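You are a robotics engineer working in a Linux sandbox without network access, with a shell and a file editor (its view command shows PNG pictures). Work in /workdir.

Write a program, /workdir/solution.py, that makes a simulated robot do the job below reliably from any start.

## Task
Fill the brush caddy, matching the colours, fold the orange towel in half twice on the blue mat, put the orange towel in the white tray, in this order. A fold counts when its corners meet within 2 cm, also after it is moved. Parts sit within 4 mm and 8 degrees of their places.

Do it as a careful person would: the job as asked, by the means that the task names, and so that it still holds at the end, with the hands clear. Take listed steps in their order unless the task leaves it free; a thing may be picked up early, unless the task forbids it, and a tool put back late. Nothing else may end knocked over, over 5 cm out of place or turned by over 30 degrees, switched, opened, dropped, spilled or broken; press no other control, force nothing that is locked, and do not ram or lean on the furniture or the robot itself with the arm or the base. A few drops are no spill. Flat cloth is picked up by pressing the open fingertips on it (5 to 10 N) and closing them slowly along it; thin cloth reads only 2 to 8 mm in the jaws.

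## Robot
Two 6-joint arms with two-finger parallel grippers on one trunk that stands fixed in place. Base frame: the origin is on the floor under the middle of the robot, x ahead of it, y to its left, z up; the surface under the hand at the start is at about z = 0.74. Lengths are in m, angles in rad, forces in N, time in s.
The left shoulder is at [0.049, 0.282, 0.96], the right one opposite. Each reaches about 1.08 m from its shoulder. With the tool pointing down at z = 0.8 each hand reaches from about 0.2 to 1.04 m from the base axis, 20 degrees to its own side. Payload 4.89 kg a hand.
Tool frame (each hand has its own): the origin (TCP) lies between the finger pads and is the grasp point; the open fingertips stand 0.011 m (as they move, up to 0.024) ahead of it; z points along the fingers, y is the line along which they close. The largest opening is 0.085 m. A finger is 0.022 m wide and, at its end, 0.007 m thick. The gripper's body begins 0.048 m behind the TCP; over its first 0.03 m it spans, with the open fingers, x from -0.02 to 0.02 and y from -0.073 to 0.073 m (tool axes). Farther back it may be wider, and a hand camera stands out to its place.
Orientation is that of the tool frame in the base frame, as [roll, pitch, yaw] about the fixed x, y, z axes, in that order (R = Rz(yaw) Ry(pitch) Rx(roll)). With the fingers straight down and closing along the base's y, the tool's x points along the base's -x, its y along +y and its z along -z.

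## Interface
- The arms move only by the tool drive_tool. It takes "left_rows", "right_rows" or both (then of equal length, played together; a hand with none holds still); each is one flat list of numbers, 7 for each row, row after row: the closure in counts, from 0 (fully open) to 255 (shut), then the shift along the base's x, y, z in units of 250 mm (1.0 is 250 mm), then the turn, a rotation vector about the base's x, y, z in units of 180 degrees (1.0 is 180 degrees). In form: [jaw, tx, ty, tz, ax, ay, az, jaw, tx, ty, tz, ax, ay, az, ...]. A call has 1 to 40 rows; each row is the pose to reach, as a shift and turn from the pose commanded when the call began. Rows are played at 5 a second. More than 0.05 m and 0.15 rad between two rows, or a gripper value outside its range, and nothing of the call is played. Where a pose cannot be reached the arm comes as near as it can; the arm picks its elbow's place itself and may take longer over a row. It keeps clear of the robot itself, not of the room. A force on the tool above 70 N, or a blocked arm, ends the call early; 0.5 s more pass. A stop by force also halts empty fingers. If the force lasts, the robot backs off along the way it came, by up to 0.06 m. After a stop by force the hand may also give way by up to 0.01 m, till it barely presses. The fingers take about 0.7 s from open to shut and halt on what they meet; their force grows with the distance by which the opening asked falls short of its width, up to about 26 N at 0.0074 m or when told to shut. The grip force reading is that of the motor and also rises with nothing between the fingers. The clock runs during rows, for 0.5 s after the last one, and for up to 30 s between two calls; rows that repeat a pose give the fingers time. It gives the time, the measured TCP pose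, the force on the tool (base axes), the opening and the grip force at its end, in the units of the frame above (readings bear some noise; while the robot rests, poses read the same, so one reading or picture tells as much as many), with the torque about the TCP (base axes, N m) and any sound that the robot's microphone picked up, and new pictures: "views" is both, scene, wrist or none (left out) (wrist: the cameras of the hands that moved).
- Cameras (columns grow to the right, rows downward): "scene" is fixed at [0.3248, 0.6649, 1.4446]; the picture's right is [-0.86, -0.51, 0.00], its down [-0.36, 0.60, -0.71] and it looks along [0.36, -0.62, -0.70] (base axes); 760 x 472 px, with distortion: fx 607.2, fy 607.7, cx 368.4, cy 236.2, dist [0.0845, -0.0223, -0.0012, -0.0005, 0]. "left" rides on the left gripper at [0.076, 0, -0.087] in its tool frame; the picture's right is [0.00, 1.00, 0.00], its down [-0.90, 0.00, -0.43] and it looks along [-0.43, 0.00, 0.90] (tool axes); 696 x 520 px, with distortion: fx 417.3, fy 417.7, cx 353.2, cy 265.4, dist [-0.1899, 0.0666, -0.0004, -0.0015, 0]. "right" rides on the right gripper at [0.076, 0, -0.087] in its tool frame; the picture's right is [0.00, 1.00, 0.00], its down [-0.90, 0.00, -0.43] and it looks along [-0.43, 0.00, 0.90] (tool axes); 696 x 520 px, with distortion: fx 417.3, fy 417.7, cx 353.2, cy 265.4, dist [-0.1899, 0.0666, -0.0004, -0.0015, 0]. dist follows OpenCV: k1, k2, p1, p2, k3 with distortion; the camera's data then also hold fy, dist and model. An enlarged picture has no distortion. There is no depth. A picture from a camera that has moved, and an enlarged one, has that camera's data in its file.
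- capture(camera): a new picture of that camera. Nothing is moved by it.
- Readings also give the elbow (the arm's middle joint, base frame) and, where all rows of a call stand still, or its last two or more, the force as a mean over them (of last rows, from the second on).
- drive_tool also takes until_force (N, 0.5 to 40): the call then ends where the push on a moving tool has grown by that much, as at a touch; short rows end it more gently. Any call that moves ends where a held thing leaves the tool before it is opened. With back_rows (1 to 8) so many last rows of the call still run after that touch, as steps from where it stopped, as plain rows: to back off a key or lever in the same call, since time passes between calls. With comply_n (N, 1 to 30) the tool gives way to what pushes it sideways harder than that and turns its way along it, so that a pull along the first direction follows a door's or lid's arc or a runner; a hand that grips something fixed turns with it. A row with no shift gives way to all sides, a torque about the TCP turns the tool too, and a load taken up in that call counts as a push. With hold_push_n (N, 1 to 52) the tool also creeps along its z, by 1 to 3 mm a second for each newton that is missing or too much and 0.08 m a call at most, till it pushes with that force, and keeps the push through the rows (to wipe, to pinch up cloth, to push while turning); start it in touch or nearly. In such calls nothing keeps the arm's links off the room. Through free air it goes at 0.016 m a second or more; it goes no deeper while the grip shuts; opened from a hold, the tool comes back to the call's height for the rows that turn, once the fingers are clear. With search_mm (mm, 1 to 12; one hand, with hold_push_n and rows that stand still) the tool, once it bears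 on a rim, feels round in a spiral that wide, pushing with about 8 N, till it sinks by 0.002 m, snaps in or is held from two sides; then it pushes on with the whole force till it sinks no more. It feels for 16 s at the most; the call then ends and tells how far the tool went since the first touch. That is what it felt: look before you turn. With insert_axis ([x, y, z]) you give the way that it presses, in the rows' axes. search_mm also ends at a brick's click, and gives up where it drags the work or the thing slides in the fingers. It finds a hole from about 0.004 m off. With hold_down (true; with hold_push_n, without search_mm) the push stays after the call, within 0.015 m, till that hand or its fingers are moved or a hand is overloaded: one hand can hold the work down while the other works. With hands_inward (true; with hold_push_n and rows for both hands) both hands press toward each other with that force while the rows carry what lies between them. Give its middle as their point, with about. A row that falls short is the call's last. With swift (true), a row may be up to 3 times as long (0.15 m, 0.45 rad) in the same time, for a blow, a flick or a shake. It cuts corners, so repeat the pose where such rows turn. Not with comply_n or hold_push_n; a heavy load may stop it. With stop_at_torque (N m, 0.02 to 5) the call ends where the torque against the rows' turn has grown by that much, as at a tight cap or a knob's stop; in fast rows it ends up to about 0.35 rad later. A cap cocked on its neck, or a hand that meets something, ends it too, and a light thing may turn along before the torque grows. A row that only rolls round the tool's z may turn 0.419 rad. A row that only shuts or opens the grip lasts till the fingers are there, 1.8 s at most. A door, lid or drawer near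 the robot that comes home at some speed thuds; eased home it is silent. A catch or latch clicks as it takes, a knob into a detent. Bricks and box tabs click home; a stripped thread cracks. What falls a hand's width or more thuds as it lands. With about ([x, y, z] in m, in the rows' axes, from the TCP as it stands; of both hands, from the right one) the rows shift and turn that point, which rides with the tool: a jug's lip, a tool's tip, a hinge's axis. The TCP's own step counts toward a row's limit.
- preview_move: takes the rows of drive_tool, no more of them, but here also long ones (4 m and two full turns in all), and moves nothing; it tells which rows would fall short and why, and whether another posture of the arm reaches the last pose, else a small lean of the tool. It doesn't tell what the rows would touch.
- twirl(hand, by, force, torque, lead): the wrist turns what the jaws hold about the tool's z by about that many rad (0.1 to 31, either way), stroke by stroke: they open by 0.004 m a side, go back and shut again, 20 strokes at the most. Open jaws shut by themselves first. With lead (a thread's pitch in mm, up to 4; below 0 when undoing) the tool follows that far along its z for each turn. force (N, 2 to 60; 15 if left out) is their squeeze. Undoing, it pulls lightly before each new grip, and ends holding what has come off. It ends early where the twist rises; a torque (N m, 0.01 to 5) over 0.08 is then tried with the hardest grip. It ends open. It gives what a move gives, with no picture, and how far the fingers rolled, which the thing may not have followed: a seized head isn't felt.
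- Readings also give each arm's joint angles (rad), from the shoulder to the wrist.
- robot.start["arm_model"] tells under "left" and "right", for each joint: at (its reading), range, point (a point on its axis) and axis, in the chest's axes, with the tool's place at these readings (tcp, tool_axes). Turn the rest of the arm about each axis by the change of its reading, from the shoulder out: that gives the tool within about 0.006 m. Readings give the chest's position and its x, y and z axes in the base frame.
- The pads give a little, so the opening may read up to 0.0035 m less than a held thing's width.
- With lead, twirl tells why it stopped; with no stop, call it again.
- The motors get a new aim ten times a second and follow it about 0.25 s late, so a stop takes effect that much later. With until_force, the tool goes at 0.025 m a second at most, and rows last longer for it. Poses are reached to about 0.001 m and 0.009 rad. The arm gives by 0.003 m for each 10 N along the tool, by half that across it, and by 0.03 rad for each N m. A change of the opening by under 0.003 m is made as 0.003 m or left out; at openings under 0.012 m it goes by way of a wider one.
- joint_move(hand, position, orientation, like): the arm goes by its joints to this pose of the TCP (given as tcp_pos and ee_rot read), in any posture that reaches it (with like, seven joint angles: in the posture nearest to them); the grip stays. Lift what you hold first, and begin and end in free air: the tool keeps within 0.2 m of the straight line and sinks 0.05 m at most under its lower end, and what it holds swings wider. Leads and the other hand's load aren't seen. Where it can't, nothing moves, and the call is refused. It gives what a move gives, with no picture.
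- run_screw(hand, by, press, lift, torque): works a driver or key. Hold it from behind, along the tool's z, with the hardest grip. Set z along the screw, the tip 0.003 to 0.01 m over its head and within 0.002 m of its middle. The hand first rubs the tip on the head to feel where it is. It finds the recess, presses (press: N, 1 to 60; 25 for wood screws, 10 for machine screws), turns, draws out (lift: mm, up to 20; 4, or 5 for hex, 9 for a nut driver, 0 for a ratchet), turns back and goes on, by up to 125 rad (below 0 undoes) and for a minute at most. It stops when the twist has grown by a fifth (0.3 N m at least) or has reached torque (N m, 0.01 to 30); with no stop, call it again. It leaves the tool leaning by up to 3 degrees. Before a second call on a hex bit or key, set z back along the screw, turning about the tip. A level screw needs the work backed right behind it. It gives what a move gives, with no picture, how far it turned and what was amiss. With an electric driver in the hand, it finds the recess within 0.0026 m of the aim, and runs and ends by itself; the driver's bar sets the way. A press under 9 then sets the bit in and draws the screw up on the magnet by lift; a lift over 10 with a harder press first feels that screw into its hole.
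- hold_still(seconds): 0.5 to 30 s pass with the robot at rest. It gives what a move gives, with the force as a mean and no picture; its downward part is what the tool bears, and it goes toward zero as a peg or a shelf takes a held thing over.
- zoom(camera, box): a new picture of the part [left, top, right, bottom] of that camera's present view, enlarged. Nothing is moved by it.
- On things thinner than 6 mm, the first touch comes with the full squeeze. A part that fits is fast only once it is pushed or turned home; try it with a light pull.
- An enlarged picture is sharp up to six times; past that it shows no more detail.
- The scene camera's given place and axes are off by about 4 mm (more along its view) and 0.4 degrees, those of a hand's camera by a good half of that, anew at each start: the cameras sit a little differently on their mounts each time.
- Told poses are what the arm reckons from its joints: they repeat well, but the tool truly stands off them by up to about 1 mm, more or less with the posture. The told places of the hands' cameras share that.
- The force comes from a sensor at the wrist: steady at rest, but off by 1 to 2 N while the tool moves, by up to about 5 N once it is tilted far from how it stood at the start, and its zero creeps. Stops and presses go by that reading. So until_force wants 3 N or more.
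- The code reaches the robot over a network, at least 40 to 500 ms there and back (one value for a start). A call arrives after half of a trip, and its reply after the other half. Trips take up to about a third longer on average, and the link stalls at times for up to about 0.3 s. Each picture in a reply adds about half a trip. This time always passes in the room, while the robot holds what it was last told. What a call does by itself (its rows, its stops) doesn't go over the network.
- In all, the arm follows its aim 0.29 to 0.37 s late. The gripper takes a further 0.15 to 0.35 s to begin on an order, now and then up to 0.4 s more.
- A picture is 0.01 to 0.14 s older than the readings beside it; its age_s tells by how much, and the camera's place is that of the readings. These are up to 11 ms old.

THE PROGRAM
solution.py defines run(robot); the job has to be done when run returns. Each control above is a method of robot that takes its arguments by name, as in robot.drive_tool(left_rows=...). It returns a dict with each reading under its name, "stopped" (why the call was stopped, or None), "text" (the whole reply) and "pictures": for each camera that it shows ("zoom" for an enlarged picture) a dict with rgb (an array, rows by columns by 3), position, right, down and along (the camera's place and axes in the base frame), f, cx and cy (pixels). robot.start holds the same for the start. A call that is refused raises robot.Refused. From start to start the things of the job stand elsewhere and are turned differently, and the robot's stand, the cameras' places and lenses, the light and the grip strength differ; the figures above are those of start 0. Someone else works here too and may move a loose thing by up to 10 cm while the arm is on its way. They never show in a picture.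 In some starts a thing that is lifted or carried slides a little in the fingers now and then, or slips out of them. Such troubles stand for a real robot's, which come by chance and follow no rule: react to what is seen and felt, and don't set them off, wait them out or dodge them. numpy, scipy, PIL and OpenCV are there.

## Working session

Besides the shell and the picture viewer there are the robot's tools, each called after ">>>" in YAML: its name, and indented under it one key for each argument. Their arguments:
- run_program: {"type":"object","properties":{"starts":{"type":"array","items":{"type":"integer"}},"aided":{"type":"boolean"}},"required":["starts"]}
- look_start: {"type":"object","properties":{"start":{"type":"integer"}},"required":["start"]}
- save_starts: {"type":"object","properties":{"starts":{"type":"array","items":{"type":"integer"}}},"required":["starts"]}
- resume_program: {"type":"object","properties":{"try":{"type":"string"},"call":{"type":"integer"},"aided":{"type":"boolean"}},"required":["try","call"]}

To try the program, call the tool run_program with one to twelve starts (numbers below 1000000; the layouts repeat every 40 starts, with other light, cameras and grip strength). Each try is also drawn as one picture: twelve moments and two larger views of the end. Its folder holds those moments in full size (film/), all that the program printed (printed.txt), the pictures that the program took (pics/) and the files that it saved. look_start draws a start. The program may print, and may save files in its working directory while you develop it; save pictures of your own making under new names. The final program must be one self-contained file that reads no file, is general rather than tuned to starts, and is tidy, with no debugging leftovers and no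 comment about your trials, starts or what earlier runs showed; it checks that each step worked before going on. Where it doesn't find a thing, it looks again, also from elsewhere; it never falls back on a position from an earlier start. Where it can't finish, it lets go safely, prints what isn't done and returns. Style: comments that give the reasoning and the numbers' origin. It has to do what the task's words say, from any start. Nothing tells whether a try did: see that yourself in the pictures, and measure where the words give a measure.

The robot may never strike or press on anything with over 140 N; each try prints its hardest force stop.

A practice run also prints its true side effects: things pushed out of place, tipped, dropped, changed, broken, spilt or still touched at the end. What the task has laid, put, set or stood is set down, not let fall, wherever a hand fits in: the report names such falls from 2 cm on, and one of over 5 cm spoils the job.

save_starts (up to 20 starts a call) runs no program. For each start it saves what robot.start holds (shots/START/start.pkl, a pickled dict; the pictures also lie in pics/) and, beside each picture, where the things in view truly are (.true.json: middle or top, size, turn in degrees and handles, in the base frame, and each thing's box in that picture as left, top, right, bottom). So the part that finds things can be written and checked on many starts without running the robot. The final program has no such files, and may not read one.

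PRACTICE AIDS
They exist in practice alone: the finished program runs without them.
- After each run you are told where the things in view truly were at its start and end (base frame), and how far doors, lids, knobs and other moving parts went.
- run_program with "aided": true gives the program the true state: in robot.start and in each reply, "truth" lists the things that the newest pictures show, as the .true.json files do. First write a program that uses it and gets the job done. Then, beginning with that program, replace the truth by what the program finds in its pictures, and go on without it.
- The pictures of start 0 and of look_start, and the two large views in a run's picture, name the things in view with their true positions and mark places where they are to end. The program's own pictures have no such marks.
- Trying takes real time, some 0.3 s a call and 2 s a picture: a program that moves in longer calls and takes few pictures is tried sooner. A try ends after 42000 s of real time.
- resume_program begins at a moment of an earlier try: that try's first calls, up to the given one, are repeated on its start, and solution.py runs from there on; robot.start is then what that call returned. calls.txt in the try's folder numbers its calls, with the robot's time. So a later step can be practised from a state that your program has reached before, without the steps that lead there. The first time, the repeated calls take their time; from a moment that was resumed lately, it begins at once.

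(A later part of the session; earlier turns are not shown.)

```bash
cd /workdir && wc -l src/*.py && cat src/a_base.py src/b_rig.py
```

```text
   244 src/a_base.py
   217 src/b_rig.py
   259 src/c_caddyvision.py
   388 src/d_caddy.py
   200 src/e_towelvision.py
   629 src/f_towel.py
    33 src/g_run.py
  1970 total
"""Fill the brush caddy, fold the orange towel twice on the mat, put it in the tray.

Everything is found with the two wrist cameras. Lengths are in m, angles in rad,
places in the base frame.
"""
import itertools

import cv2
import numpy as np
from scipy import ndimage, optimize, spatial
from scipy.spatial.transform import Rotation

HANDS = ("left", "right")
SIGN = {"left": 1, "right": -1}     # of y on each hand's side
TABLE = 0.74        # height of the table; mat and table are flush
OPEN = 0.085        # largest opening of the jaws
UP = np.array([0.0, 0.0, 1.0])


class Failed(Exception):
    """A step did not work; the text says what was seen or felt."""


# ---------------------------------------------------------------- geometry

def unit(v):
    v = np.asarray(v, float)
    return v / np.maximum(np.linalg.norm(v, axis=-1, keepdims=True), 1e-9)


def heading(angle):
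    return np.stack([np.cos(angle), np.sin(angle)], -1)


def bearing(v):
    return float(np.arctan2(v[1], v[0]))


def left_of(v):
    v = np.asarray(v, float)
    return np.stack([-v[..., 1], v[..., 0]], -1)


def turned(v, angle):
    return np.cos(angle) * v + np.sin(angle) * left_of(v)


def wrap(angle, about=0.0):
    """The same angle, within half a turn of `about`."""
    return (angle - about + np.pi) % (2 * np.pi) - np.pi + about


def at_height(xy, z):
    xy = np.asarray(xy, float)[..., :2]
    z = np.asarray(z, float)
    shape = np.broadcast_shapes(xy.shape[:-1], z.shape)
    return np.concatenate([np.broadcast_to(xy, shape + (2,)),
                           np.broadcast_to(z, shape)[..., None]], -1)


def distance(a, b):
    """Distance as seen from above."""
    return np.linalg.norm(np.asarray(a)[..., :2] - np.asarray(b)[..., :2], axis=-1)


def ramp(x, zero, one):
    """A soft threshold: 0 at `zero`, 1 at `one`."""
    return np.clip((x - zero) / (one - zero), 0, 1)


def tip_ahead(opening):
    """How far the fingertips stand ahead of the TCP (felt on the table at these openings)."""
    return float(np.interp(opening, [0, 0.025, 0.045, 0.065, OPEN],
                           [0.0245, 0.024, 0.0221, 0.018, 0.0113]))


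class Pose:
    """A TCP place with the fingers down, turned by `yaw`, then leant.

    At yaw 0 the jaws close along y and the camera is on the robot's side. The fingers point
    toward the level vector `lean`, whose length is the angle. With `ahead`, `pos` is the
    place of the point that far along the fingers instead of the TCP's.
    """

    def __init__(self, pos, yaw=0.0, lean=(0.0, 0.0), ahead=0.0):
        self.yaw = float(yaw)
        self.lean = np.array(lean, float)
        turn = Rotation.from_rotvec([self.lean[1], -self.lean[0], 0])
        turn = turn * Rotation.from_rotvec(UP * yaw)
        self.rot = turn.as_matrix() @ np.diag([-1.0, 1.0, -1.0])
        self.pos = np.array(pos, float) - ahead * self.rot[:, 2]

    @staticmethod
    def of(pos, rot, near_yaw):
        fingers = rot[:, 2]
        lean = unit(fingers[:2]) * np.arccos(np.clip(-fingers[2], -1, 1))
        across = Rotation.from_rotvec([-lean[1], lean[0], 0]).apply(rot[:, 1])
        return Pose(pos, wrap(bearing(across) - np.pi / 2, near_yaw), lean)

    def point(self, ahead):
        return self.pos + ahead * self.rot[:, 2]

    def shifted(self, by):
        return Pose(self.pos + by, self.yaw, self.lean)

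    def toward(self, other, part):
        return Pose(self.pos + part * (other.pos - self.pos),
                    self.yaw + part * (other.yaw - self.yaw),
                    self.lean + part * (other.lean - self.lean))


def climb(score, start, steps, rounds=4):
    """Hill climbing on a grid that is halved `rounds` times. Gives the best place and score."""
    best, steps = np.array(start, float), np.array(steps, float)
    top = score(best)
    for _ in range(rounds):
        for _ in range(12):
            trials = [best + sign * step for step in np.diag(steps) for sign in (-1, 1)]
            values = [score(trial) for trial in trials]
            if max(values) <= top:
                break
            best, top = trials[int(np.argmax(values))], max(values)
        steps = steps / 2
    return best, top


# ---------------------------------------------------------------- pictures

# Hue (degrees), its tolerance and the least saturation of each colour after white balance,
# measured on the things themselves under many lights.
COLOURS = {
    "red": (2, 11, 0.28), "yellow": (46, 7, 0.46), "green": (130, 26, 0.18),
    "teal": (185, 15, 0.2), "purple": (274, 26, 0.2),
    "wood": (34, 8, 0.25), "blue": (213, 12, 0.35), "orange": (20, 16, 0.5),
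}


def white_balance(rgb):
    """The camera's colour cast, taken from the grey table that fills most of a first picture."""
    pixels = rgb[::4, ::4].reshape(-1, 3).astype(float) + 1
    cast = np.ones(3)
    for greyness in (0.3, 0.15, 0.08):
        even = pixels / cast
        grey = (even.min(1) > (1 - greyness) * even.max(1)) & (even.max(1) > 50)
        if grey.sum() > 200:
            cast = np.median(pixels[grey] / pixels[grey].mean(1, keepdims=True), 0)
    return cast


def finger_boxes(opening):
    """Boxes (tool axes: low corner, high corner) round the finger on the tool's +y side."""
    half, tip = opening / 2, tip_ahead(opening)
    return [((-0.011, half, tip - 0.04), (0.011, half + 0.008, tip)),
            ((-0.011, half, tip - 0.05), (0.011, half + 0.015, tip - 0.018)),
            ((-0.018, max(half - 0.012, 0), tip - 0.075), (0.018, half + 0.03, tip - 0.043))]


class View:
    """One picture of a wrist camera, with the means to look up places of the room in it."""

    def __init__(self, picture, tool, opening, cast, shift):
        self.tool = tool
        self.origin = np.array(picture["position"]) + tool.rot @ shift
        self.axes = np.array([picture["right"], picture["down"], picture["along"]])
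        self.focal = np.array([picture["f"], picture["fy"]])
        self.centre = np.array([picture["cx"], picture["cy"]])
        self.dist = np.array(picture["dist"], float)
        self.rgb = (picture["rgb"] / cast).astype(np.float32)
        soft = cv2.GaussianBlur(self.rgb, (0, 0), 0.8)
        self.hue, self.sat, self.val = cv2.split(cv2.cvtColor(soft, cv2.COLOR_RGB2HSV))
        # In logarithms an edge is as strong in a shadow as in the light; the 8 tames the grain.
        self.log = np.log(soft + 8)
        self.free = np.ones(self.hue.shape, np.float32)
        for (low, high), side in itertools.product(finger_boxes(opening), (1, -1)):
            corners = np.array(list(itertools.product(*zip(low, high)))) * [1, side, 1]
            self.hide(tool.pos + corners @ tool.rot.T, 6)

    def hide(self, points, rim=0):
        """Leave out what lies in or behind the hull of these points, and `rim` pixels more."""
        pixels = self.project(points)
        hull = cv2.convexHull(pixels.round().astype(np.int32))
        if np.abs(pixels).max() < 5000:
            cv2.fillConvexPoly(self.free, hull, 0)
            cv2.polylines(self.free, [hull], True, 0, 2 * rim + 1)

    def project(self, points):
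        seen = (np.asarray(points, float) - self.origin) @ self.axes.T
        flat = seen[..., :2] / np.maximum(seen[..., 2:], 1e-3)
        x, y = flat[..., 0], flat[..., 1]
        r2 = np.minimum(x * x + y * y, 2.0)     # the lens formula holds only inside the picture
        k1, k2, p1, p2, k3 = self.dist
        radial = 1 + r2 * (k1 + r2 * (k2 + r2 * k3))
        skew = np.stack([2 * p1 * x * y + p2 * (r2 + 2 * x * x),
                         2 * p2 * x * y + p1 * (r2 + 2 * y * y)], -1)
        bent = flat * radial[..., None] + skew * (r2 < 2.0)[..., None]
        return np.clip(bent * self.focal + self.centre, -1e4, 1e4)

    def sample(self, image, points):
        """The values of `image` where these places of the room appear; 0 outside the picture."""
        pixels = self.project(points)
        rows, cols = pixels[..., 1].ravel(), pixels[..., 0].ravel()
        layers = image.reshape(image.shape[:2] + (-1,))
        values = [ndimage.map_coordinates(layers[..., k], [rows, cols], order=1)
                  for k in range(layers.shape[2])]
        return np.stack(values, -1).reshape(pixels.shape[:-1] + image.shape[2:])

    def colour(self, name):
        """For each pixel, from 0 to 1, how well it has this colour."""
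        if name in ("black", "dark"):
            grey = self.val[(self.sat < 0.15) & (self.free > 0)]
            share = self.val / (np.percentile(grey, 70) if grey.size > 500 else np.median(self.val))
            has = ramp(share, 0.5, 0.25) * ramp(self.sat, 0.45, 0.3)
            return (has if name == "black" else ramp(share, 0.35, 0.2)).astype(np.float32)
        hue, tolerance, least = COLOURS[name]
        off = np.abs((self.hue - hue + 180) % 360 - 180)
        return ramp(off, 1.25 * tolerance, 0.75 * tolerance) * ramp(self.sat, 0.7 * least, least)

    def edge(self, points, normals):
        """Strength of the colour step across an outline, at each of its points (0 to 1)."""
        pixel = np.linalg.norm(points - self.origin, axis=-1, keepdims=True) / self.focal[0]
        sides = np.stack([points + normals * pixel, points - normals * pixel])
        outer, inner = self.sample(self.log, sides)
        step = np.linalg.norm(outer - inner, axis=-1)
        return step / (step + 0.4) * self.sample(self.free, sides).min(0)


class Grid:
    """A square of the table as seen from above; rows run along x, columns along y."""

    def __init__(self, centre, half, step):
        self.step = step
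        ticks = np.arange(-round(half / step), round(half / step) + 1) * step
        self.xy = np.stack(np.meshgrid(ticks, ticks, indexing="ij"), -1) + centre[:2]

    def best(self, score):
        index = np.unravel_index(np.argmax(score), score.shape)
        return self.xy[index], float(score[index])

    def match(self, image, template):
        """The mean of image times template, with the template's middle on each cell."""
        kernel = (template / np.abs(template).sum()).astype(np.float32)
        return cv2.filter2D(image.astype(np.float32), -1, kernel, borderType=cv2.BORDER_CONSTANT)


def camera_shift(view):
    """How far (tool axes) the camera truly stands off its told place, and how sure that is.

    The told place is off by up to 4 mm, more than a hole's play. The open fingers are always
    in view, dark against the table, so their outline is slid to where the picture has it.
    """
    # Corners of a pad's outline, fitted to many pictures, and each side's outward direction.
    front, back, tip, inner, outer = 0.0086, -0.0108, 0.0118, 0.0426, 0.0507
    sides = np.array([((front, inner, tip), (front, outer, tip), (1, 0, 1)),
                      ((front, inner, tip), (back, inner, tip), (0, -1, 1)),
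                      ((back, inner, tip), (back, inner, tip - 0.036), (-1, -1, 0)),
                      ((front, outer, tip), (front, outer, tip - 0.012), (1, 1, 0))])
    sides = np.concatenate([sides, sides * [1, -1, 1]]) @ view.tool.rot.T
    part = np.linspace(0.15, 0.85, 8)[:, None, None]
    points = view.tool.pos + sides[:, 0] + part * (sides[:, 1] - sides[:, 0])
    rays = unit(points - view.origin)
    normals = unit(sides[:, 2] - rays * np.sum(sides[:, 2] * rays, -1, keepdims=True))
    brightness = view.log.mean(2)

    def score(shift, width):
        moved = points - view.tool.rot @ shift
        both = np.stack([moved + width * normals, moved - width * normals])
        outside, inside = view.sample(brightness, both)
        return np.clip(outside - inside, 0, 1.2).mean()

    coarse = itertools.product(np.arange(-0.006, 0.0061, 0.0015), repeat=3)
    shift = max(coarse, key=lambda trial: score(trial, 0.001))
    shift, _ = climb(lambda trial: score(trial, 0.0007), shift, [0.0007] * 3, 2)
    return climb(lambda trial: score(trial, 0.0003), shift, [0.0004] * 3, 4)


# ---------------------------------------------------------------- the robot

WRIST = 0.242       # from the TCP back to the wrist's middle, by the arm model


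def hand_points(opening):
    """Points all over the fingers, the gripper's body and the camera, in tool axes."""
    boxes = finger_boxes(opening) + [((-0.02, 0, -0.08), (0.02, 0.073, -0.048)),
                                     ((-0.04, 0, -0.2), (0.04, 0.04, -0.08)),
                                     ((0.05, 0, -0.11), (0.1, 0.03, -0.075))]
    points = np.concatenate([
        list(itertools.product(*(np.linspace(a, b, min(2 + int((b - a) / 0.006), 8))
                                 for a, b in zip(low, high)))) for low, high in boxes])
    return np.concatenate([points, points * [1, -1, 1]])


def hands_gap(states):
    """The gap between the two hands, each given as pose and opening; 3 cm at most."""
    if distance(*(pose.pos for pose, _ in states)) > 0.35:
        return 0.03
    one, two = (pose.pos + hand_points(opening)[::3] @ pose.rot.T for pose, opening in states)
    return min(spatial.KDTree(one).query(two, distance_upper_bound=0.03)[0].min(), 0.03)


class Rig:
    """The two arms: moves along poses, reads the hands and takes calibrated pictures."""

    def __init__(self, robot):
        self.robot = robot
        self.reading = robot.start
        # The x that a raised wrist must not pass, and the y that no wrist may pass to the right.
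        self.far_limit, self.right_limit = np.inf, -np.inf
        self.asked, self.axis, self.cast, self.shift, self.sure = {}, {}, {}, {}, {}
        for hand in HANDS:
            self.asked[hand] = self.opening(hand) if self.opening(hand) > 0.012 else 0.0
            first_joint = robot.start["arm_model"][hand]["point"][0]
            self.axis[hand] = np.add(robot.start["chest position"], first_joint)
            self.cast[hand] = white_balance(robot.start["pictures"][hand]["rgb"])
            self.shift[hand], self.sure[hand] = np.zeros(3), 0.0

    def pose(self, hand):
        rot = Rotation.from_euler("xyz", self.reading[hand + "_ee_rot"]).as_matrix()
        joints = self.reading[hand + "_joint angles"]
        # The last joint less the first is about the yaw with its whole turns; the arms are mirrored.
        return Pose.of(self.reading[hand + "_tcp_pos"], rot, SIGN[hand] * (joints[6] - joints[0]))

    def opening(self, hand):
        return self.reading[hand + "_grip_width"]

    def force(self, hand):
        return np.array(self.reading[hand + "_contact_force"])

    def outward(self, hand, xy):
        return unit(np.asarray(xy)[:2] - self.axis[hand][:2])

    def spare_reach(self, hand, pose):
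        """How much farther the arm could stretch at this pose. Lengths are the arm model's."""
        wrist = pose.point(-WRIST)
        out = self.outward(hand, wrist)
        pitch = np.arctan2(pose.rot[:2, 2] @ out, -pose.rot[2, 2])
        level = np.sqrt(max(distance(wrist, self.axis[hand]) ** 2 - 0.127 ** 2, 0))
        rise = wrist[2] - self.axis[hand][2]
        return 0.817 - np.hypot(level - 0.1 * np.cos(pitch), rise - 0.1 * np.sin(pitch))

    def spare_fold(self, hand, pose):
        """How much nearer the wrist could come before the arm meets its own shoulder."""
        wrist = pose.point(-WRIST)
        return distance(wrist, self.axis[hand]) - np.interp(wrist[2], [1.0, 1.3], [0.27, 0.21])

    def fits(self, hand, pose):
        wrist = pose.point(-WRIST)
        return (self.spare_reach(hand, pose) > 0.012 and self.spare_fold(hand, pose) > 0.008
                and (wrist[0] < self.far_limit or wrist[2] < 1.2))

    def reaching(self, hand, pos, yaw=0.0, lean=(0.0, 0.0), ahead=0.0):
        """This pose, leant as far as the arm needs to get there and to keep within its limits."""
        most = np.arcsin(np.clip((pos[1] - self.right_limit) / (WRIST + ahead), -0.7, 1))
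        lean = np.minimum(lean, [np.inf, most])
        far_off = distance(Pose(pos, yaw, lean, ahead).point(-WRIST), self.axis[hand]) > 0.4
        outward = self.outward(hand, pos) * (1 if far_off else -1)
        for more in np.arange(0, 1.0, 0.025):
            pose = Pose(pos, yaw, lean + more * outward, ahead)
            if self.fits(hand, pose):
                break
        return pose

    def view(self, hand):
        """The picture of the last reply if it has one of this hand, else a new one."""
        picture = (self.reading.get("pictures") or {}).get(hand)
        if picture is None:
            picture = self.robot.capture(camera=hand)["pictures"][hand]
        state = picture, self.pose(hand), self.opening(hand), self.cast[hand]
        if self.opening(hand) > OPEN - 0.0005 and self.sure[hand] < 0.8:
            shift, sure = camera_shift(View(*state, np.zeros(3)))
            if sure > max(self.sure[hand], 0.5):
                self.shift[hand], self.sure[hand] = shift, sure
        return View(*state, self.shift[hand])

    def rows(self, paths, speed, turn, least=1):
        """Cut the legs into rows, each a pose and an opening for every hand, kept in step."""
        now = {hand: (self.pose(hand), self.asked[hand]) for hand in paths}
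        rows = []
        for leg in zip(*paths.values()):
            goal, count = {}, least
            for hand, (pose, opening) in zip(paths, leg):
                old, asked = now[hand]
                pose = pose or old
                goal[hand] = (pose, asked if opening is None else opening)
                angle = np.hypot(pose.yaw - old.yaw, np.linalg.norm(pose.lean - old.lean))
                seconds = max(np.linalg.norm(pose.pos - old.pos) / speed, angle / turn)
                count = max(count, int(np.ceil(5 * seconds - 1e-6)))
            for part in np.arange(1, count + 1) / count:
                rows.append({hand: (now[hand][0].toward(goal[hand][0], part),
                                    now[hand][1] + part * (goal[hand][1] - now[hand][1]))
                             for hand in paths})
            now = goal
        return rows

    def hands_meet(self, rows):
        """Would the hands come close to touching? The robot's own guard leaves out the fingers."""
        now = {hand: (self.pose(hand), self.opening(hand)) for hand in HANDS}
        least = min(hands_gap(now.values()) - 0.003, 0.015)
        return any(hands_gap({**now, **row}.values()) < least for row in rows)

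    def can(self, paths):
        """Would the arms get along these paths, clear of the body and of each other?"""
        if self.hands_meet(self.rows(paths, speed=0.24, turn=0.7)):
            return False
        rows = self.rows(paths, speed=2.5, turn=5.0)
        try:
            reply = self.robot.preview_move(**{hand + "_rows": [
                number for row in rows for number in self.row(self.pose(hand), *row[hand])]
                for hand in paths})
        except self.robot.Refused:
            return False
        return "fall short" not in reply["text"]

    def move(self, paths, speed=0.24, turn=0.7, least=1, rest=0, roughly=False, **options):
        """Take each hand through its list of (pose, opening); None keeps either as it is.

        A leg takes `least` rows or more, and `rest` rows end the path. The top speeds are just
        under the 0.05 m and 0.15 rad that a row may have. A move by feel gives whether it was
        stopped; any other has to arrive, unless `roughly` will do.
        """
        rows = self.rows(paths, speed, turn, least)
        if self.hands_meet(rows):
            raise Failed("the hands would meet")
        rows += rows[-1:] * rest
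        base = {hand: self.pose(hand) for hand in paths}
        by_feel = "until_force" in options or "hold_push_n" in options
        while rows:
            # A call has 40 rows at most; its turns stay under half a turn to be unambiguous.
            call = list(itertools.takewhile(
                lambda row: all(abs(row[hand][0].yaw - base[hand].yaw) < 2.5 for hand in paths),
                rows[:40]))
            rows = rows[len(call):]
            arguments = {key: value for key, value in options.items()
                         if key != "views" or not rows}
            for hand in paths:
                arguments[hand + "_rows"] = [
                    number for row in call for number in self.row(base[hand], *row[hand])]
                base[hand], self.asked[hand] = call[-1][hand]
            self.reading = self.robot.drive_tool(**arguments)
            short = max(np.linalg.norm(self.pose(hand).pos - base[hand].pos) for hand in paths)
            if self.reading["stopped"] or (short > 0.012 and not by_feel):
                if by_feel or roughly:
                    return True
                raise Failed(self.reading["stopped"] or "a hand didn't get where it was sent")
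        return False

    @staticmethod
    def row(base, pose, opening):
        jaw = round(255 * (1 - min(opening, OPEN) / OPEN))
        turn = Rotation.from_matrix(pose.rot @ base.rot.T).as_rotvec()
        return [jaw, *map(float, (pose.pos - base.pos) / 0.25), *map(float, turn / np.pi)]

    def go(self, hand, *poses, opening=None, **options):
        """One hand through these poses; the opening changes on the first leg."""
        return self.move({hand: [(pose, opening) for pose in poses or [None]]}, **options)

    def look(self, hand, *poses, opening=None):
        """Go there, come to rest so that picture and pose agree, and take a picture."""
        self.go(hand, *poses, opening=opening, rest=1, roughly=True, views="wrist")
        return self.view(hand)
```

```bash
cd /workdir && cat src/f_towel.py | head -520
```

```text
# ---------------------------------------------------------------- folding the towel

SHUT_TIP = tip_ahead(0)
HELD = 0.027    # a pinched corner is held this far inside both its edges
HALF = SIDE / 2 - HELD      # so the hands hold an edge straight at twice this apart
# From the lower end to the outside of the second crease, when the upper end lies right: half the
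# side, and a little more for what the crease rolls back when the hand lets go.
CREASE = SIDE / 2 + 0.0035


def other(hand):
    return HANDS[hand == "left"]


class Pinch:
    """A pleat that is gathered from the towel's rim at `xy` along `inward`.

    The outer finger stands on the mat, so that the lowest ply is taken too, and the tool leans
    so that the inner one bears as well.
    """

    # By the number of plies: opening, lean, push, and the least that the jaws read with all held.
    WAYS = {1: (0.05, 0.05, 7, 0.0015), 2: (0.05, 0.1, 9, 0.004), 4: (0.07, 0.2, 10, 0.008)}

    def __init__(self, xy, inward, yaw, plies=1):
        self.xy, self.inward = xy, inward
        self.opening, lean, self.push, self.least = self.WAYS[plies]
        tips = at_height(xy + inward * (self.opening / 2 - 0.005), TABLE + min(plies * PLY / 2, 0.008))
        self.pose = Pose(tips, yaw, lean * inward, tip_ahead(self.opening))

    @staticmethod
    def at_corner(hand, corner):
        """Along the diagonal, or nearer the longer leg if little of the other one lies free."""
        # The inner pad comes down 45 mm from the corner and reaches 12 mm to each side.
        angle = np.arcsin(np.clip((min(corner.lengths) - 0.012) / 0.045, 0.14, np.sqrt(0.5)))
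        long = int(np.argmax(corner.lengths))
        inward = unit(np.cos(angle) * corner.legs[long] + np.sin(angle) * corner.legs[1 - long])
        side = SIGN[hand] * np.pi / 2
        yaw = wrap(bearing(inward) + side)
        # Past 2.2 rad the wrist may come to its stop, so the fingers swap their parts.
        pinch = Pinch(corner.xy, inward, wrap(yaw + np.pi * (abs(yaw) > 2.2)))
        # The turn after which the edge that is held points to the other hand.
        pinch.turn = wrap(-side - bearing(corner.legs[hand == "left"]))
        return pinch


class TowelJob:
    """Spreads the towel, folds it twice and lays it in the tray."""

    def __init__(self, rig, mat, caddy):
        self.rig, self.mat, self.caddy = rig, mat, caddy
        self.middle, self.tray = mat, None
        # Where a lost towel is looked for: on the mat, then round it, beginning with the tray.
        self.elsewhere = itertools.cycle([np.zeros(2), *(0.25 * heading(np.arange(-1, 3) * np.pi / 2))])
        self.folds, self.carried = 0, False
        self.stacked = 0    # plies that may lie under the top corner since folds were given up
        self.refolds = self.hangs = self.spreads = self.misses = 0
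        # The towel is spread from the mat's near side on, as far as the arms can fold up. Its
        # middle line keeps from the tray on the right as far as the caddy on the left allows.
        self.near = max(mat[0] - 0.17, 0.35)
        for self.line in mat[1] - np.arange(0.005, 0.046, 0.005):
            edge = np.array([self.near, self.line + SIDE / 2]) + np.outer(np.arange(34), [0.01, 0])
            if caddy.gap(edge).min() > 0.025 and caddy.gap(edge[0]) > 0.1:
                break

    def run(self):
        for _ in range(50):
            try:
                if self.step():
                    return
            except Failed as trouble:
                print(f"{trouble}; looking again")
                self.let_go()
        raise Failed("the towel is not " + ("in the tray" if self.folds == 2 else "folded twice"))

    def step(self):
        """See how the towel lies and do what comes next. Gives whether it is done."""
        if self.tray is None:
            self.look_for_tray()
        outline = self.survey()
        sheet = Sheet(outline, -np.pi / 2 * self.carried)
        if self.folds and not self.is_neat(sheet):
            print("The folds are not neat; opening the towel again")
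            self.give_up_folds()
        elif self.folds == 2:
            self.look_for_tray()
            if self.tray.gap(outline.xy).max() < 0.002:
                return True
            self.carry(outline, sheet)
        elif self.folds == 1:
            self.fold_across(outline, sheet)
        elif corners := self.flat_corners(outline, sheet):
            if self.make_room(outline, {hand: Pinch.at_corner(hand, corners[hand]) for hand in HANDS}):
                self.fold_over(corners)
        else:
            self.open_out(outline)
        return False

    def is_neat(self, sheet):
        # The gap is measured to about 2 mm, so at first it has to be that much under 2 cm.
        most = 0.0185 if self.refolds < 2 else 0.02
        return sheet.has_size(self.folds) and (self.folds < 2 or sheet.corner_gap() < most)

    def give_up_folds(self):
        if self.folds:
            self.stacked, self.refolds = 2 ** self.folds - 1, self.refolds + 1
        self.folds, self.carried = 0, False

    def flat_corners(self, outline, sheet):
        """The near corners, if the towel lies open and no pleat would get into a pinch there."""
        found = {(far, hand): corner for corner in outline.corners() for far in (0, 1) for hand in HANDS
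                 if distance(corner.xy, sheet.place(far * sheet.depth,
                                                    (hand == "right") * sheet.width)) < 0.03}
        near = {hand: found.get((0, hand)) for hand in HANDS}
        if not (sheet.has_size(0) and sheet.fill > 0.93 and all(near.values())):
            return None
        # A pleat takes up 3 cm or more. A far corner may be hidden by the caddy.
        sides = [distance(one.xy, two.xy) for one, two in itertools.combinations(found.values(), 2)]
        legs = [min(corner.lengths) for corner in near.values()]
        return near if min(sides) > SIDE - 0.022 and min(legs) > 0.034 else None

    # ------------------------------------------------------------ looking

    def facing(self, hand, xy, far, yaw=0.0):
        """The pose that shows this place from `far`, from as straight above as the arm can."""
        # The middle of what the fingers leave free of the picture is 0.27 rad off the tool's z.
        beside, ahead = 0.076 - far * np.sin(0.27), far * np.cos(0.27) - 0.087
        return self.rig.reaching(hand, at_height(xy + beside * heading(yaw), TABLE), yaw,
                                 -0.27 * heading(yaw), ahead)

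    def outline(self, hand, centre):
        view = self.rig.view(hand)
        view.hide(self.caddy.hull(), 2)     # its wood is nearly the towel's colour
        floor = TRAY_FLOOR if self.carried else TABLE
        return Outline(view, centre, floor + 2 ** self.folds * PLY - 0.001)

    def look(self, hand, xy, far, yaw=0.0):
        self.rig.look(hand, self.facing(hand, xy, far, yaw), opening=OPEN)
        return self.outline(hand, xy)

    def park(self, hand):
        """Where a hand waits, out of the other one's way and picture."""
        y = max(self.line + 0.36, 0.05) if hand == "left" else self.line - 0.26
        return self.rig.reaching(hand, [self.near, y, 1.05], 0.0, (0, 0.15 * SIGN[hand]))

    def survey(self):
        """The whole outline of the towel."""
        self.rig.go("left", self.park("left"), opening=OPEN, roughly=True)
        far = (0.45, 0.36, 0.3)[self.folds]
        for _ in range(4):
            try:
                outline = self.look("right", self.middle, far)
            except Failed:
                self.middle = self.mat + next(self.elsewhere)
                raise
            moved, self.middle = distance(outline.middle, self.middle), outline.middle
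            if not outline.seen.all():
                far = min(far + 0.05, 0.5)
            elif far > 0.4 and np.ptp(outline.xy, axis=0).max() < 0.3 and not self.folds:
                far = 0.38      # a heap is small, and its hems show better from nearer by
            elif moved < 0.04:
                break
        return outline

    def look_for_tray(self):
        """Find the tray, which stands right of the mat; first in the picture at hand."""
        near = self.mat + [0, -0.33] if self.tray is None else self.tray.xy
        for off in ([None] if self.tray else []) + [(0, 0.03), (-0.08, 0.08), (0.08, 0)]:
            if off:
                self.rig.go("left", self.park("left"), opening=OPEN, roughly=True)
                self.rig.look("right", self.facing("right", near + off, 0.42), opening=OPEN)
            tray, fit = find_tray(self.rig.view("right"), near, 0.16)
            if fit > 0.4:       # a true fit gives 0.6 to 0.9, a false one about 0.1
                self.tray = tray
                return
        raise Failed("the tray is not in sight")

    # ------------------------------------------------------------ handling cloth

    def clearance(self, pose, opening):
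        """The hand's least gap to the caddy and to the tray's rim."""
        points = pose.pos + hand_points(opening) @ pose.rot.T
        to_rim = abs(self.tray.gap(points[points[:, 2] < TRAY_RIM + 0.005, :2]))
        return min(self.caddy.clearance(points), to_rim.min(initial=0.1))

    def room(self, hand, pinch, shift=(0, 0)):
        """The least of the hand's clearance and of what the arm has to spare at this pinch."""
        pose = pinch.pose.shifted(at_height(shift, 0))
        return min(self.clearance(pose, pinch.opening), self.rig.spare_fold(hand, pose),
                   self.rig.spare_reach(hand, pose.shifted(0.03 * UP)),
                   pose.point(-WRIST)[1] - self.rig.right_limit + 0.02)

    def holding(self, hand):
        """Shut on nothing the jaws read 0; a pleat of one ply reads 3 mm or more."""
        return not self.rig.asked[hand] and self.rig.opening(hand) > 0.0015

    def check_holding(self, *hands):
        for hand in hands:
            if not self.holding(hand):
                raise Failed(f"the towel is not in the {hand} hand")

    def tips(self, hand):
        return self.rig.pose(hand).point(SHUT_TIP)

    def held_at(self, hand, xy, z, yaw, lean=(0.0, 0.0)):
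        """The pose with the shut fingertips at this place."""
        return self.rig.reaching(hand, at_height(xy, z), yaw, lean, SHUT_TIP)

    def pinch(self, pinches):
        """Press the open fingertips on the cloth, shut them slowly and lift a little."""
        rig, way = self.rig, next(iter(pinches.values()))

        def each(leg):
            return {hand: leg(hand, pinch) for hand, pinch in pinches.items()}

        rig.move(each(lambda hand, pinch: [(self.above(hand, pinch.pose, 0.09), way.opening),
                                           (pinch.pose.shifted(0.025 * UP), None)]), rest=1)
        rig.move(each(lambda hand, pinch: [(pinch.pose.shifted(0.002 * UP), None)]),
                 speed=0.02, until_force=6)
        rig.move(each(lambda hand, pinch: [(None, None)]), least=3, hold_push_n=way.push)
        # Sliding inward while they shut, the fingers take the cloth well up between the pads.
        rig.move(each(lambda hand, pinch: [
            (rig.pose(hand).shifted(at_height(0.012 * pinch.inward, 0)), 0.0)]),
            least=round(way.opening / 0.007), rest=2, hold_push_n=way.push)
        rig.move(each(lambda hand, pinch: [(rig.pose(hand).shifted(0.02 * UP), None)]), speed=0.1)
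        if min(map(rig.opening, pinches)) < way.least:
            raise Failed("the fingers didn't get all plies of the towel")

    def peel(self, hand, pinch, under):
        """Like a pinch, but the fingertips pass just over `under` plies and leave them lying.
        Gives whether there was anything on top of them."""
        def tips(opening, along, z):
            return Pose(at_height(pinch.xy + along * pinch.inward, z), pinch.pose.yaw,
                        0.12 * pinch.inward, tip_ahead(opening))

        rig, along = self.rig, pinch.opening / 2 - 0.005
        start = tips(pinch.opening, along, TABLE + (under + 0.5) * PLY)
        rig.go(hand, self.above(hand, start, 0.08), start.shifted(0.025 * UP),
               opening=pinch.opening, rest=1)
        rig.go(hand, start, speed=0.02, until_force=4)
        z = rig.pose(hand).point(tip_ahead(pinch.opening))[2]
        # The inner finger stands nearly still while the outer one pushes the ply's edge to it.
        rig.go(hand, tips(0, 2 * along, z), opening=0.0, least=8, rest=3)
        rig.go(hand, tips(0, 2 * along, z + 0.02), speed=0.1, roughly=True)
        return self.holding(hand)

    def take_top(self, hand, pinch, stacked):
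        """Take the top ply alone, where up to so many others lie under it."""
        ladder = np.arange(stacked + 0.5, 0.75, -0.5)
        if not any(self.peel(hand, pinch, under) for under in ladder):
            self.pinch({hand: pinch})

    def above(self, hand, pose, by):
        """The same fingertips' place this much higher, leaning more if the reach needs it."""
        return self.rig.reaching(hand, pose.point(SHUT_TIP) + by * UP, pose.yaw, pose.lean, SHUT_TIP)

    def rise(self, *hands):
        """Straight up, to above everything on the table."""
        poses = {hand: self.rig.pose(hand) for hand in hands}
        self.rig.move({hand: [(self.above(hand, pose, max(0.9 - pose.pos[2], 0)), None)]
                       for hand, pose in poses.items()}, roughly=True)

    def both(self, ahead, z, half, yaws):
        """A leg for each hand: fingertips `ahead` of the near side, `half` to either side."""
        return {hand: self.held_at(hand, [self.near + ahead, self.line + SIGN[hand] * half], z,
                                   yaws[hand]) for hand in HANDS}

    def together(self, *legs, **options):
        self.rig.move({hand: [(leg[hand], None) for leg in legs] for hand in HANDS}, **options)
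        self.check_holding(*HANDS)

    def smooth_out(self, inward, plies=1):
        """Open while stroking outward just over the cloth, so that the pleat comes undone."""
        paths, opening = {}, Pinch.WAYS[1][0]

        def stroke(hand, out, rise=0.003):
            tips = at_height(self.tips(hand)[:2] - out * inward[hand], TABLE + plies * PLY + rise)
            return self.rig.reaching(hand, tips, self.rig.pose(hand).yaw, ahead=tip_ahead(opening))

        for hand in inward:
            for out in np.arange(0.07, 0, -0.01):
                if self.clearance(stroke(hand, out), opening) > 0.008:
                    break
            paths[hand] = [(pose, opening) for pose in (
                stroke(hand, min(out, opening / 2)), stroke(hand, out), stroke(hand, out, 0.05))]
        self.rig.move(paths, speed=0.06, roughly=True)
        self.rise(*inward)

    def press_on(self, xy, opening, yaw=0.0):
        """Set the right hand's open fingertips lightly on the towel here. Gives their height."""
        def tips(z):
            return self.rig.reaching("right", at_height(xy, z), yaw, ahead=tip_ahead(opening))

        self.rig.go("right", tips(TABLE + 0.13), tips(TABLE + 0.07), opening=opening, rest=1)
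        self.rig.go("right", tips(TABLE + 0.002), speed=0.015, until_force=3)
        return self.rig.pose("right").point(tip_ahead(opening))[2]

    def shove(self, outline, shift, turn=0.0):
        """Slide and turn the towel. Pressed in its middle it moves as a whole, as the mat is smooth."""
        tips = at_height(outline.core + shift, self.press_on(outline.core, 0.07, -turn / 2))
        self.rig.go("right", self.rig.reaching("right", tips, turn / 2, ahead=tip_ahead(0.07)),
                    speed=0.05, turn=0.3, rest=1)
        self.rise("right")
        self.middle = outline.middle + shift

    def make_room(self, outline, pinches):
        """Gives whether the hands have room for these pinches. If not, slides the towel so that
        they will."""
        def room(shift):
            return min(self.room(hand, pinch, shift) for hand, pinch in pinches.items())

        def free(shift):
            rim = outline.xy[::10] + shift
            return min(self.caddy.gap(rim).min(), self.tray.gap(rim).min(),
                       MAT_HALF + 0.03 - np.abs(rim - self.mat).max())

        if room((0, 0)) > 0.008:
            return True
        shifts = Grid(self.mat - outline.middle, 0.135, 0.015).xy.reshape(-1, 2)
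        shift = max(shifts, key=lambda shift: min(room(shift), 0.025) + 2 * min(free(shift), 0.01)
                    - 0.02 * np.linalg.norm(shift))
        if room(shift) < 0.01 or self.tray.gap(outline.middle) < 0.02:
            self.hang_out(outline)
        else:
            self.shove(outline, shift)
        return False

    def let_go(self):
        """After a mishap: set down what is still held, and free both hands."""
        rig = self.rig
        holding = [hand for hand in HANDS if self.holding(hand)]
        for hand in HANDS:
            if hand not in holding:
                rig.go(hand, opening=max(rig.opening(hand), 0.04), roughly=True)
                self.rise(hand)
                rig.go(hand, self.park(hand), roughly=True)
        if not holding:
            return
        tips = {hand: self.tips(hand) for hand in holding}
        height = max(tip[2] for tip in tips.values())
        # Cloth that hangs is drawn from far to near as it comes down, so that it lands spread.
        if height > TABLE + 0.14 and not self.folds:
            middle = np.mean(list(tips.values()), 0)
            ways = [(0.25, min(height, 1.1)), (0.04, TABLE + 0.014)]
            self.middle = np.array([self.near + 0.15, self.line])
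            paths = {hand: [[self.near + ahead, self.line + tips[hand][1] - middle[1], z]
                            for ahead, z in ways] for hand in holding}
        else:
            paths = {hand: [at_height(tips[hand], TABLE + 0.014 + self.folds * PLY)] for hand in holding}
        rig.move({hand: [(self.held_at(hand, tip, tip[2], rig.pose(hand).yaw), None) for tip in path]
                  for hand, path in paths.items()}, speed=0.1, roughly=True)
        rig.move({hand: [(None, 0.045)] for hand in holding}, rest=1, roughly=True)
        self.rise(*holding)

    # ------------------------------------------------------------ spreading

    def best_pair(self, corners):
        """The corners for the left and the right hand that are likeliest to be neighbours."""
        ranked = [(-np.inf, None)]
        for pair in itertools.permutations(corners, 2):
            apart, true = distance(pair[0].xy, pair[1].xy), pair[0].score * pair[1].score
            turn = max(abs(pinch.turn) for pinch in map(Pinch.at_corner, HANDS, pair))
            first, last = corners.index(pair[0]), corners.index(pair[1])
            between = (corners + corners)[first + 1:last + len(corners) * (last < first)]
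            # Two true corners a side apart are neighbours for sure. Others are a guess, and what
            # a guess has once left doubled would come out the same again.
            sure = true > 0.2 and apart > SIDE - 0.04
            # One of them has to lie well open, to be still free when the other has been lifted.
            if (self.spreads < (6 if sure else 2) and (sure or turn < 1.9)
                    and (0.1 if true > 0.2 else 0.2) < apart < SIDE + 0.02
                    and max(min(corner.lengths) for corner in pair) > 0.033):
                free = sum(min(*corner.lengths, 0.05) for corner in pair)
                ranked.append((true + 0.3 * (pair[0].score + pair[1].score) + 15 * free - 0.2 * turn
                               - sum(corner.score for corner in between), pair))
        return max(ranked, key=lambda trial: trial[0])[1]

    def aside(self, hand, corners, pinches):
        """Where the corner that is taken first waits, so that the other hand has room."""
        stays, pinch = corners[other(hand)].xy, pinches[other(hand)].pose
        between = corners[hand].xy - stays
        apart = np.clip(np.linalg.norm(between) - 0.03, 0.22, 0.25)
        for toward in (0.0, 0.5, 1.0, 2.0):     # along the edge if it can, else more to its side
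            xy = stays + apart * unit(unit(between) + [0, toward * SIGN[hand]])
            pose = self.held_at(hand, xy, TABLE + 0.09, pinches[hand].pose.yaw)
            look = self.facing(other(hand), stays, 0.25, pinch.yaw)
            if self.clearance(pose, 0.02) > 0.015 and self.rig.can({
                    hand: [(pinches[hand].pose, None)] + [(pose, None)] * 3,
                    other(hand): [(self.park(other(hand)), None)] * 2 + [(look, None), (pinch, None)]}):
                return pose
        return None

    def open_out(self, outline):
        """Spread the towel by two corners; or else hang it out by one, to bare its neighbours."""
        corners = outline.corners()
        if self.stacked < 2 and (pair := self.best_pair(corners)):
            held = dict(zip(HANDS, pair))
            pinches = {hand: Pinch.at_corner(hand, held[hand]) for hand in HANDS}
            if max(abs(pinch.turn) for pinch in pinches.values()) > 1.35:
                self.spreads += 0.5
                turn = bearing(sum(heading(pinch.turn) for pinch in pinches.values()))
                self.shove(outline, [self.near + SIDE / 2, self.line] - outline.core, turn)
                return
            if not self.make_room(outline, pinches):
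                return
            # The more covered corner is taken first, as lifting the other one might bury it.
            first = min(HANDS, key=lambda hand: min(*held[hand].lengths, 0.04))
            if aside := self.aside(first, held, pinches):
                self.spreads += 1
                self.spread(held, first, aside)
                self.spreads, self.stacked = self.spreads + 1, 0
                return
        true = sorted((corner for corner in corners if corner.score > 0.4),
                      key=lambda corner: -min(*corner.lengths, 0.05))
        # A corner that couldn't be taken is passed over the next time.
        corner = (true + [None])[self.misses % (len(true) + 1)]
        if not corner or self.make_room(outline, {"right": Pinch.at_corner("right", corner)}):
            self.hang_out(outline, corner)

    def hang_out(self, outline, corner=None):
        """Lift the towel by a corner, or by a pleat in its middle, and draw it out on the mat."""
        rig, hand = self.rig, "right"
        self.give_up_folds()
        self.misses += 1
        # The diagonal runs to the near left, so that an edge may come to face the robot.
        end, axis, yaw = np.array([self.near + 0.01, self.line + 0.09]), heading(-0.5), 0.0
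        if corner:
            # Corners on top of each other would stay so; every other time that is allowed for.
            pinch = self.aim(hand, corner)
            self.take_top(hand, pinch, max(self.stacked, self.hangs % 2))
            self.stacked, yaw = 0, bearing(axis) + wrap(pinch.pose.yaw - bearing(pinch.inward))
        else:
            z = self.press_on(outline.core, 0.05)
            rig.go(hand, self.held_at(hand, outline.core, z, yaw), opening=0.0, least=7, rest=2)
        self.check_holding(hand)
        self.hangs, self.spreads, self.misses = self.hangs + 1, 0, 0
        rig.go(hand, self.above(hand, rig.pose(hand), 0.2),
               *(self.held_at(hand, end + along * axis, TABLE + z, yaw)
                 for along, z in ((0.2, 0.46), (0.36, 0.45))), speed=0.15, rest=3)
        self.check_holding(hand)
        rig.go(hand, *(self.held_at(hand, end + along * axis, TABLE + z, yaw)
                       for along, z in ((0.36, 0.39), (0.05, 0.05), (0, 0.012))), speed=0.12)
        self.smooth_out({hand: axis})
        self.middle = end + 0.17 * axis

    def aim(self, hand, corner, within=0.025):
        """Look at the corner again from close by, just before it is taken."""
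        yaw = Pinch.at_corner(hand, corner).pose.yaw
        for _ in range(2):
            seen = corner_near(self.look(hand, corner.xy, 0.25, yaw), corner.xy, within)
            moved, corner, within = distance(seen.xy, corner.xy), seen, 0.025
            if moved < 0.03:
                break
        pinch = Pinch.at_corner(hand, corner)
        if self.room(hand, pinch) < 0.003:
            raise Failed(f"the {hand} hand has no room at its corner")
        return pinch

    def spread(self, corners, first, aside):
        """Let the towel hang from two corners and draw it flat onto the mat."""
        rig, second = self.rig, other(first)
        rig.go(second, self.park(second), roughly=True)
        pinches = {first: self.aim(first, corners[first])}
        self.take_top(first, pinches[first], self.stacked)
        rig.go(first, aside, speed=0.1)
        self.check_holding(first)
        pinches[second] = self.aim(second, corners[second], within=0.07)
        self.take_top(second, pinches[second], self.stacked)
        yaws = {hand: pinch.pose.yaw + pinch.turn for hand, pinch in pinches.items()}
        left, right = map(self.tips, HANDS)
        half, slant = distance(left, right) / 2, wrap(bearing(left - right) - np.pi / 2)

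        def swung(rest):
            """The hands go round each other to stand side by side, with this much still to go."""
            middle = rest * (left + right) / 2 + (1 - rest) * np.array([self.near + 0.12, self.line, 0.95])
            return {hand: self.held_at(hand, middle[:2] + SIGN[hand] * half * left_of(heading(rest * slant)),
                                       middle[2], yaws[hand] - rest * pinches[hand].turn) for hand in HANDS}

        self.together(*map(swung, (0.67, 0.33, 0)), self.both(0.15, 1.1, half, yaws), speed=0.15, rest=2)
        self.together(self.both(0.15, 1.1, SIDE / 2 - 0.008, yaws), speed=0.015, until_force=3)
        half = distance(*map(self.tips, HANDS)) / 2 - 0.003
        self.together(self.both(0.27, 1.1, half, yaws), speed=0.15, rest=3)
        self.together(*(self.both(ahead, z, half, yaws) for ahead, z in (
            (0.27, 1.045), (0.05, 0.785), (0.0, TABLE + 0.01))), speed=0.12)
        self.smooth_out({hand: turned(pinch.inward, pinch.turn) for hand, pinch in pinches.items()})
        self.middle = np.array([self.near + 0.13, self.line])

    # ------------------------------------------------------------ folding

    def fold_over(self, corners):
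        """Hang the towel from its near corners, lay it down away from the robot, and bring
        those corners back onto the lower ones."""
        self.rig.move({hand: [(self.facing(hand, corners[hand].xy, 0.25, SIGN[hand] * np.pi / 4), OPEN)]
                       for hand in HANDS}, rest=1, roughly=True, views="wrist")
        self.pinch({hand: Pinch.at_corner(hand, corner_near(
            self.outline(hand, corners[hand].xy), corners[hand].xy, 0.02)) for hand in HANDS})

        def leg(ahead, z, degrees):
            return self.both(ahead, z, HALF, {hand: SIGN[hand] * np.radians(degrees) for hand in HANDS})

        for _ in range(3):
            self.together(leg(0.05, 0.925, 70), leg(-0.04, 1.045, 100), speed=0.15, rest=2)
            self.together(leg(0.06, 1.01, 100), leg(0.13, 0.965, 100), leg(0.18, 0.885, 45),
                          leg(0.1, 0.835, 45), speed=0.12, rest=1, views="wrist")
            lower = self.lower_corners()
            if lower:
                break
        else:
            self.together(leg(0.05, 0.925, 70), leg(0.15, 1.1, 45), speed=0.15)
            raise Failed("the towel's lower edge doesn't come to lie flat")

        def over(lower, ahead, z, half=HALF):
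            # The second fold leaves the inner ply 18 mm longer than the outer one. Laid half of
            # that to the right, it ends half of that off at either end.
            right = unit(lower[1] - lower[0])
            middle = (lower[0] + lower[1]) / 2 + ahead * left_of(right) + 0.008 * right
            return {hand: self.held_at(hand, middle - SIGN[hand] * half * turned(right, -0.025), TABLE + z,
                                       bearing(left_of(right)) + SIGN[hand] * np.pi / 4)
                    for hand in HANDS}
```

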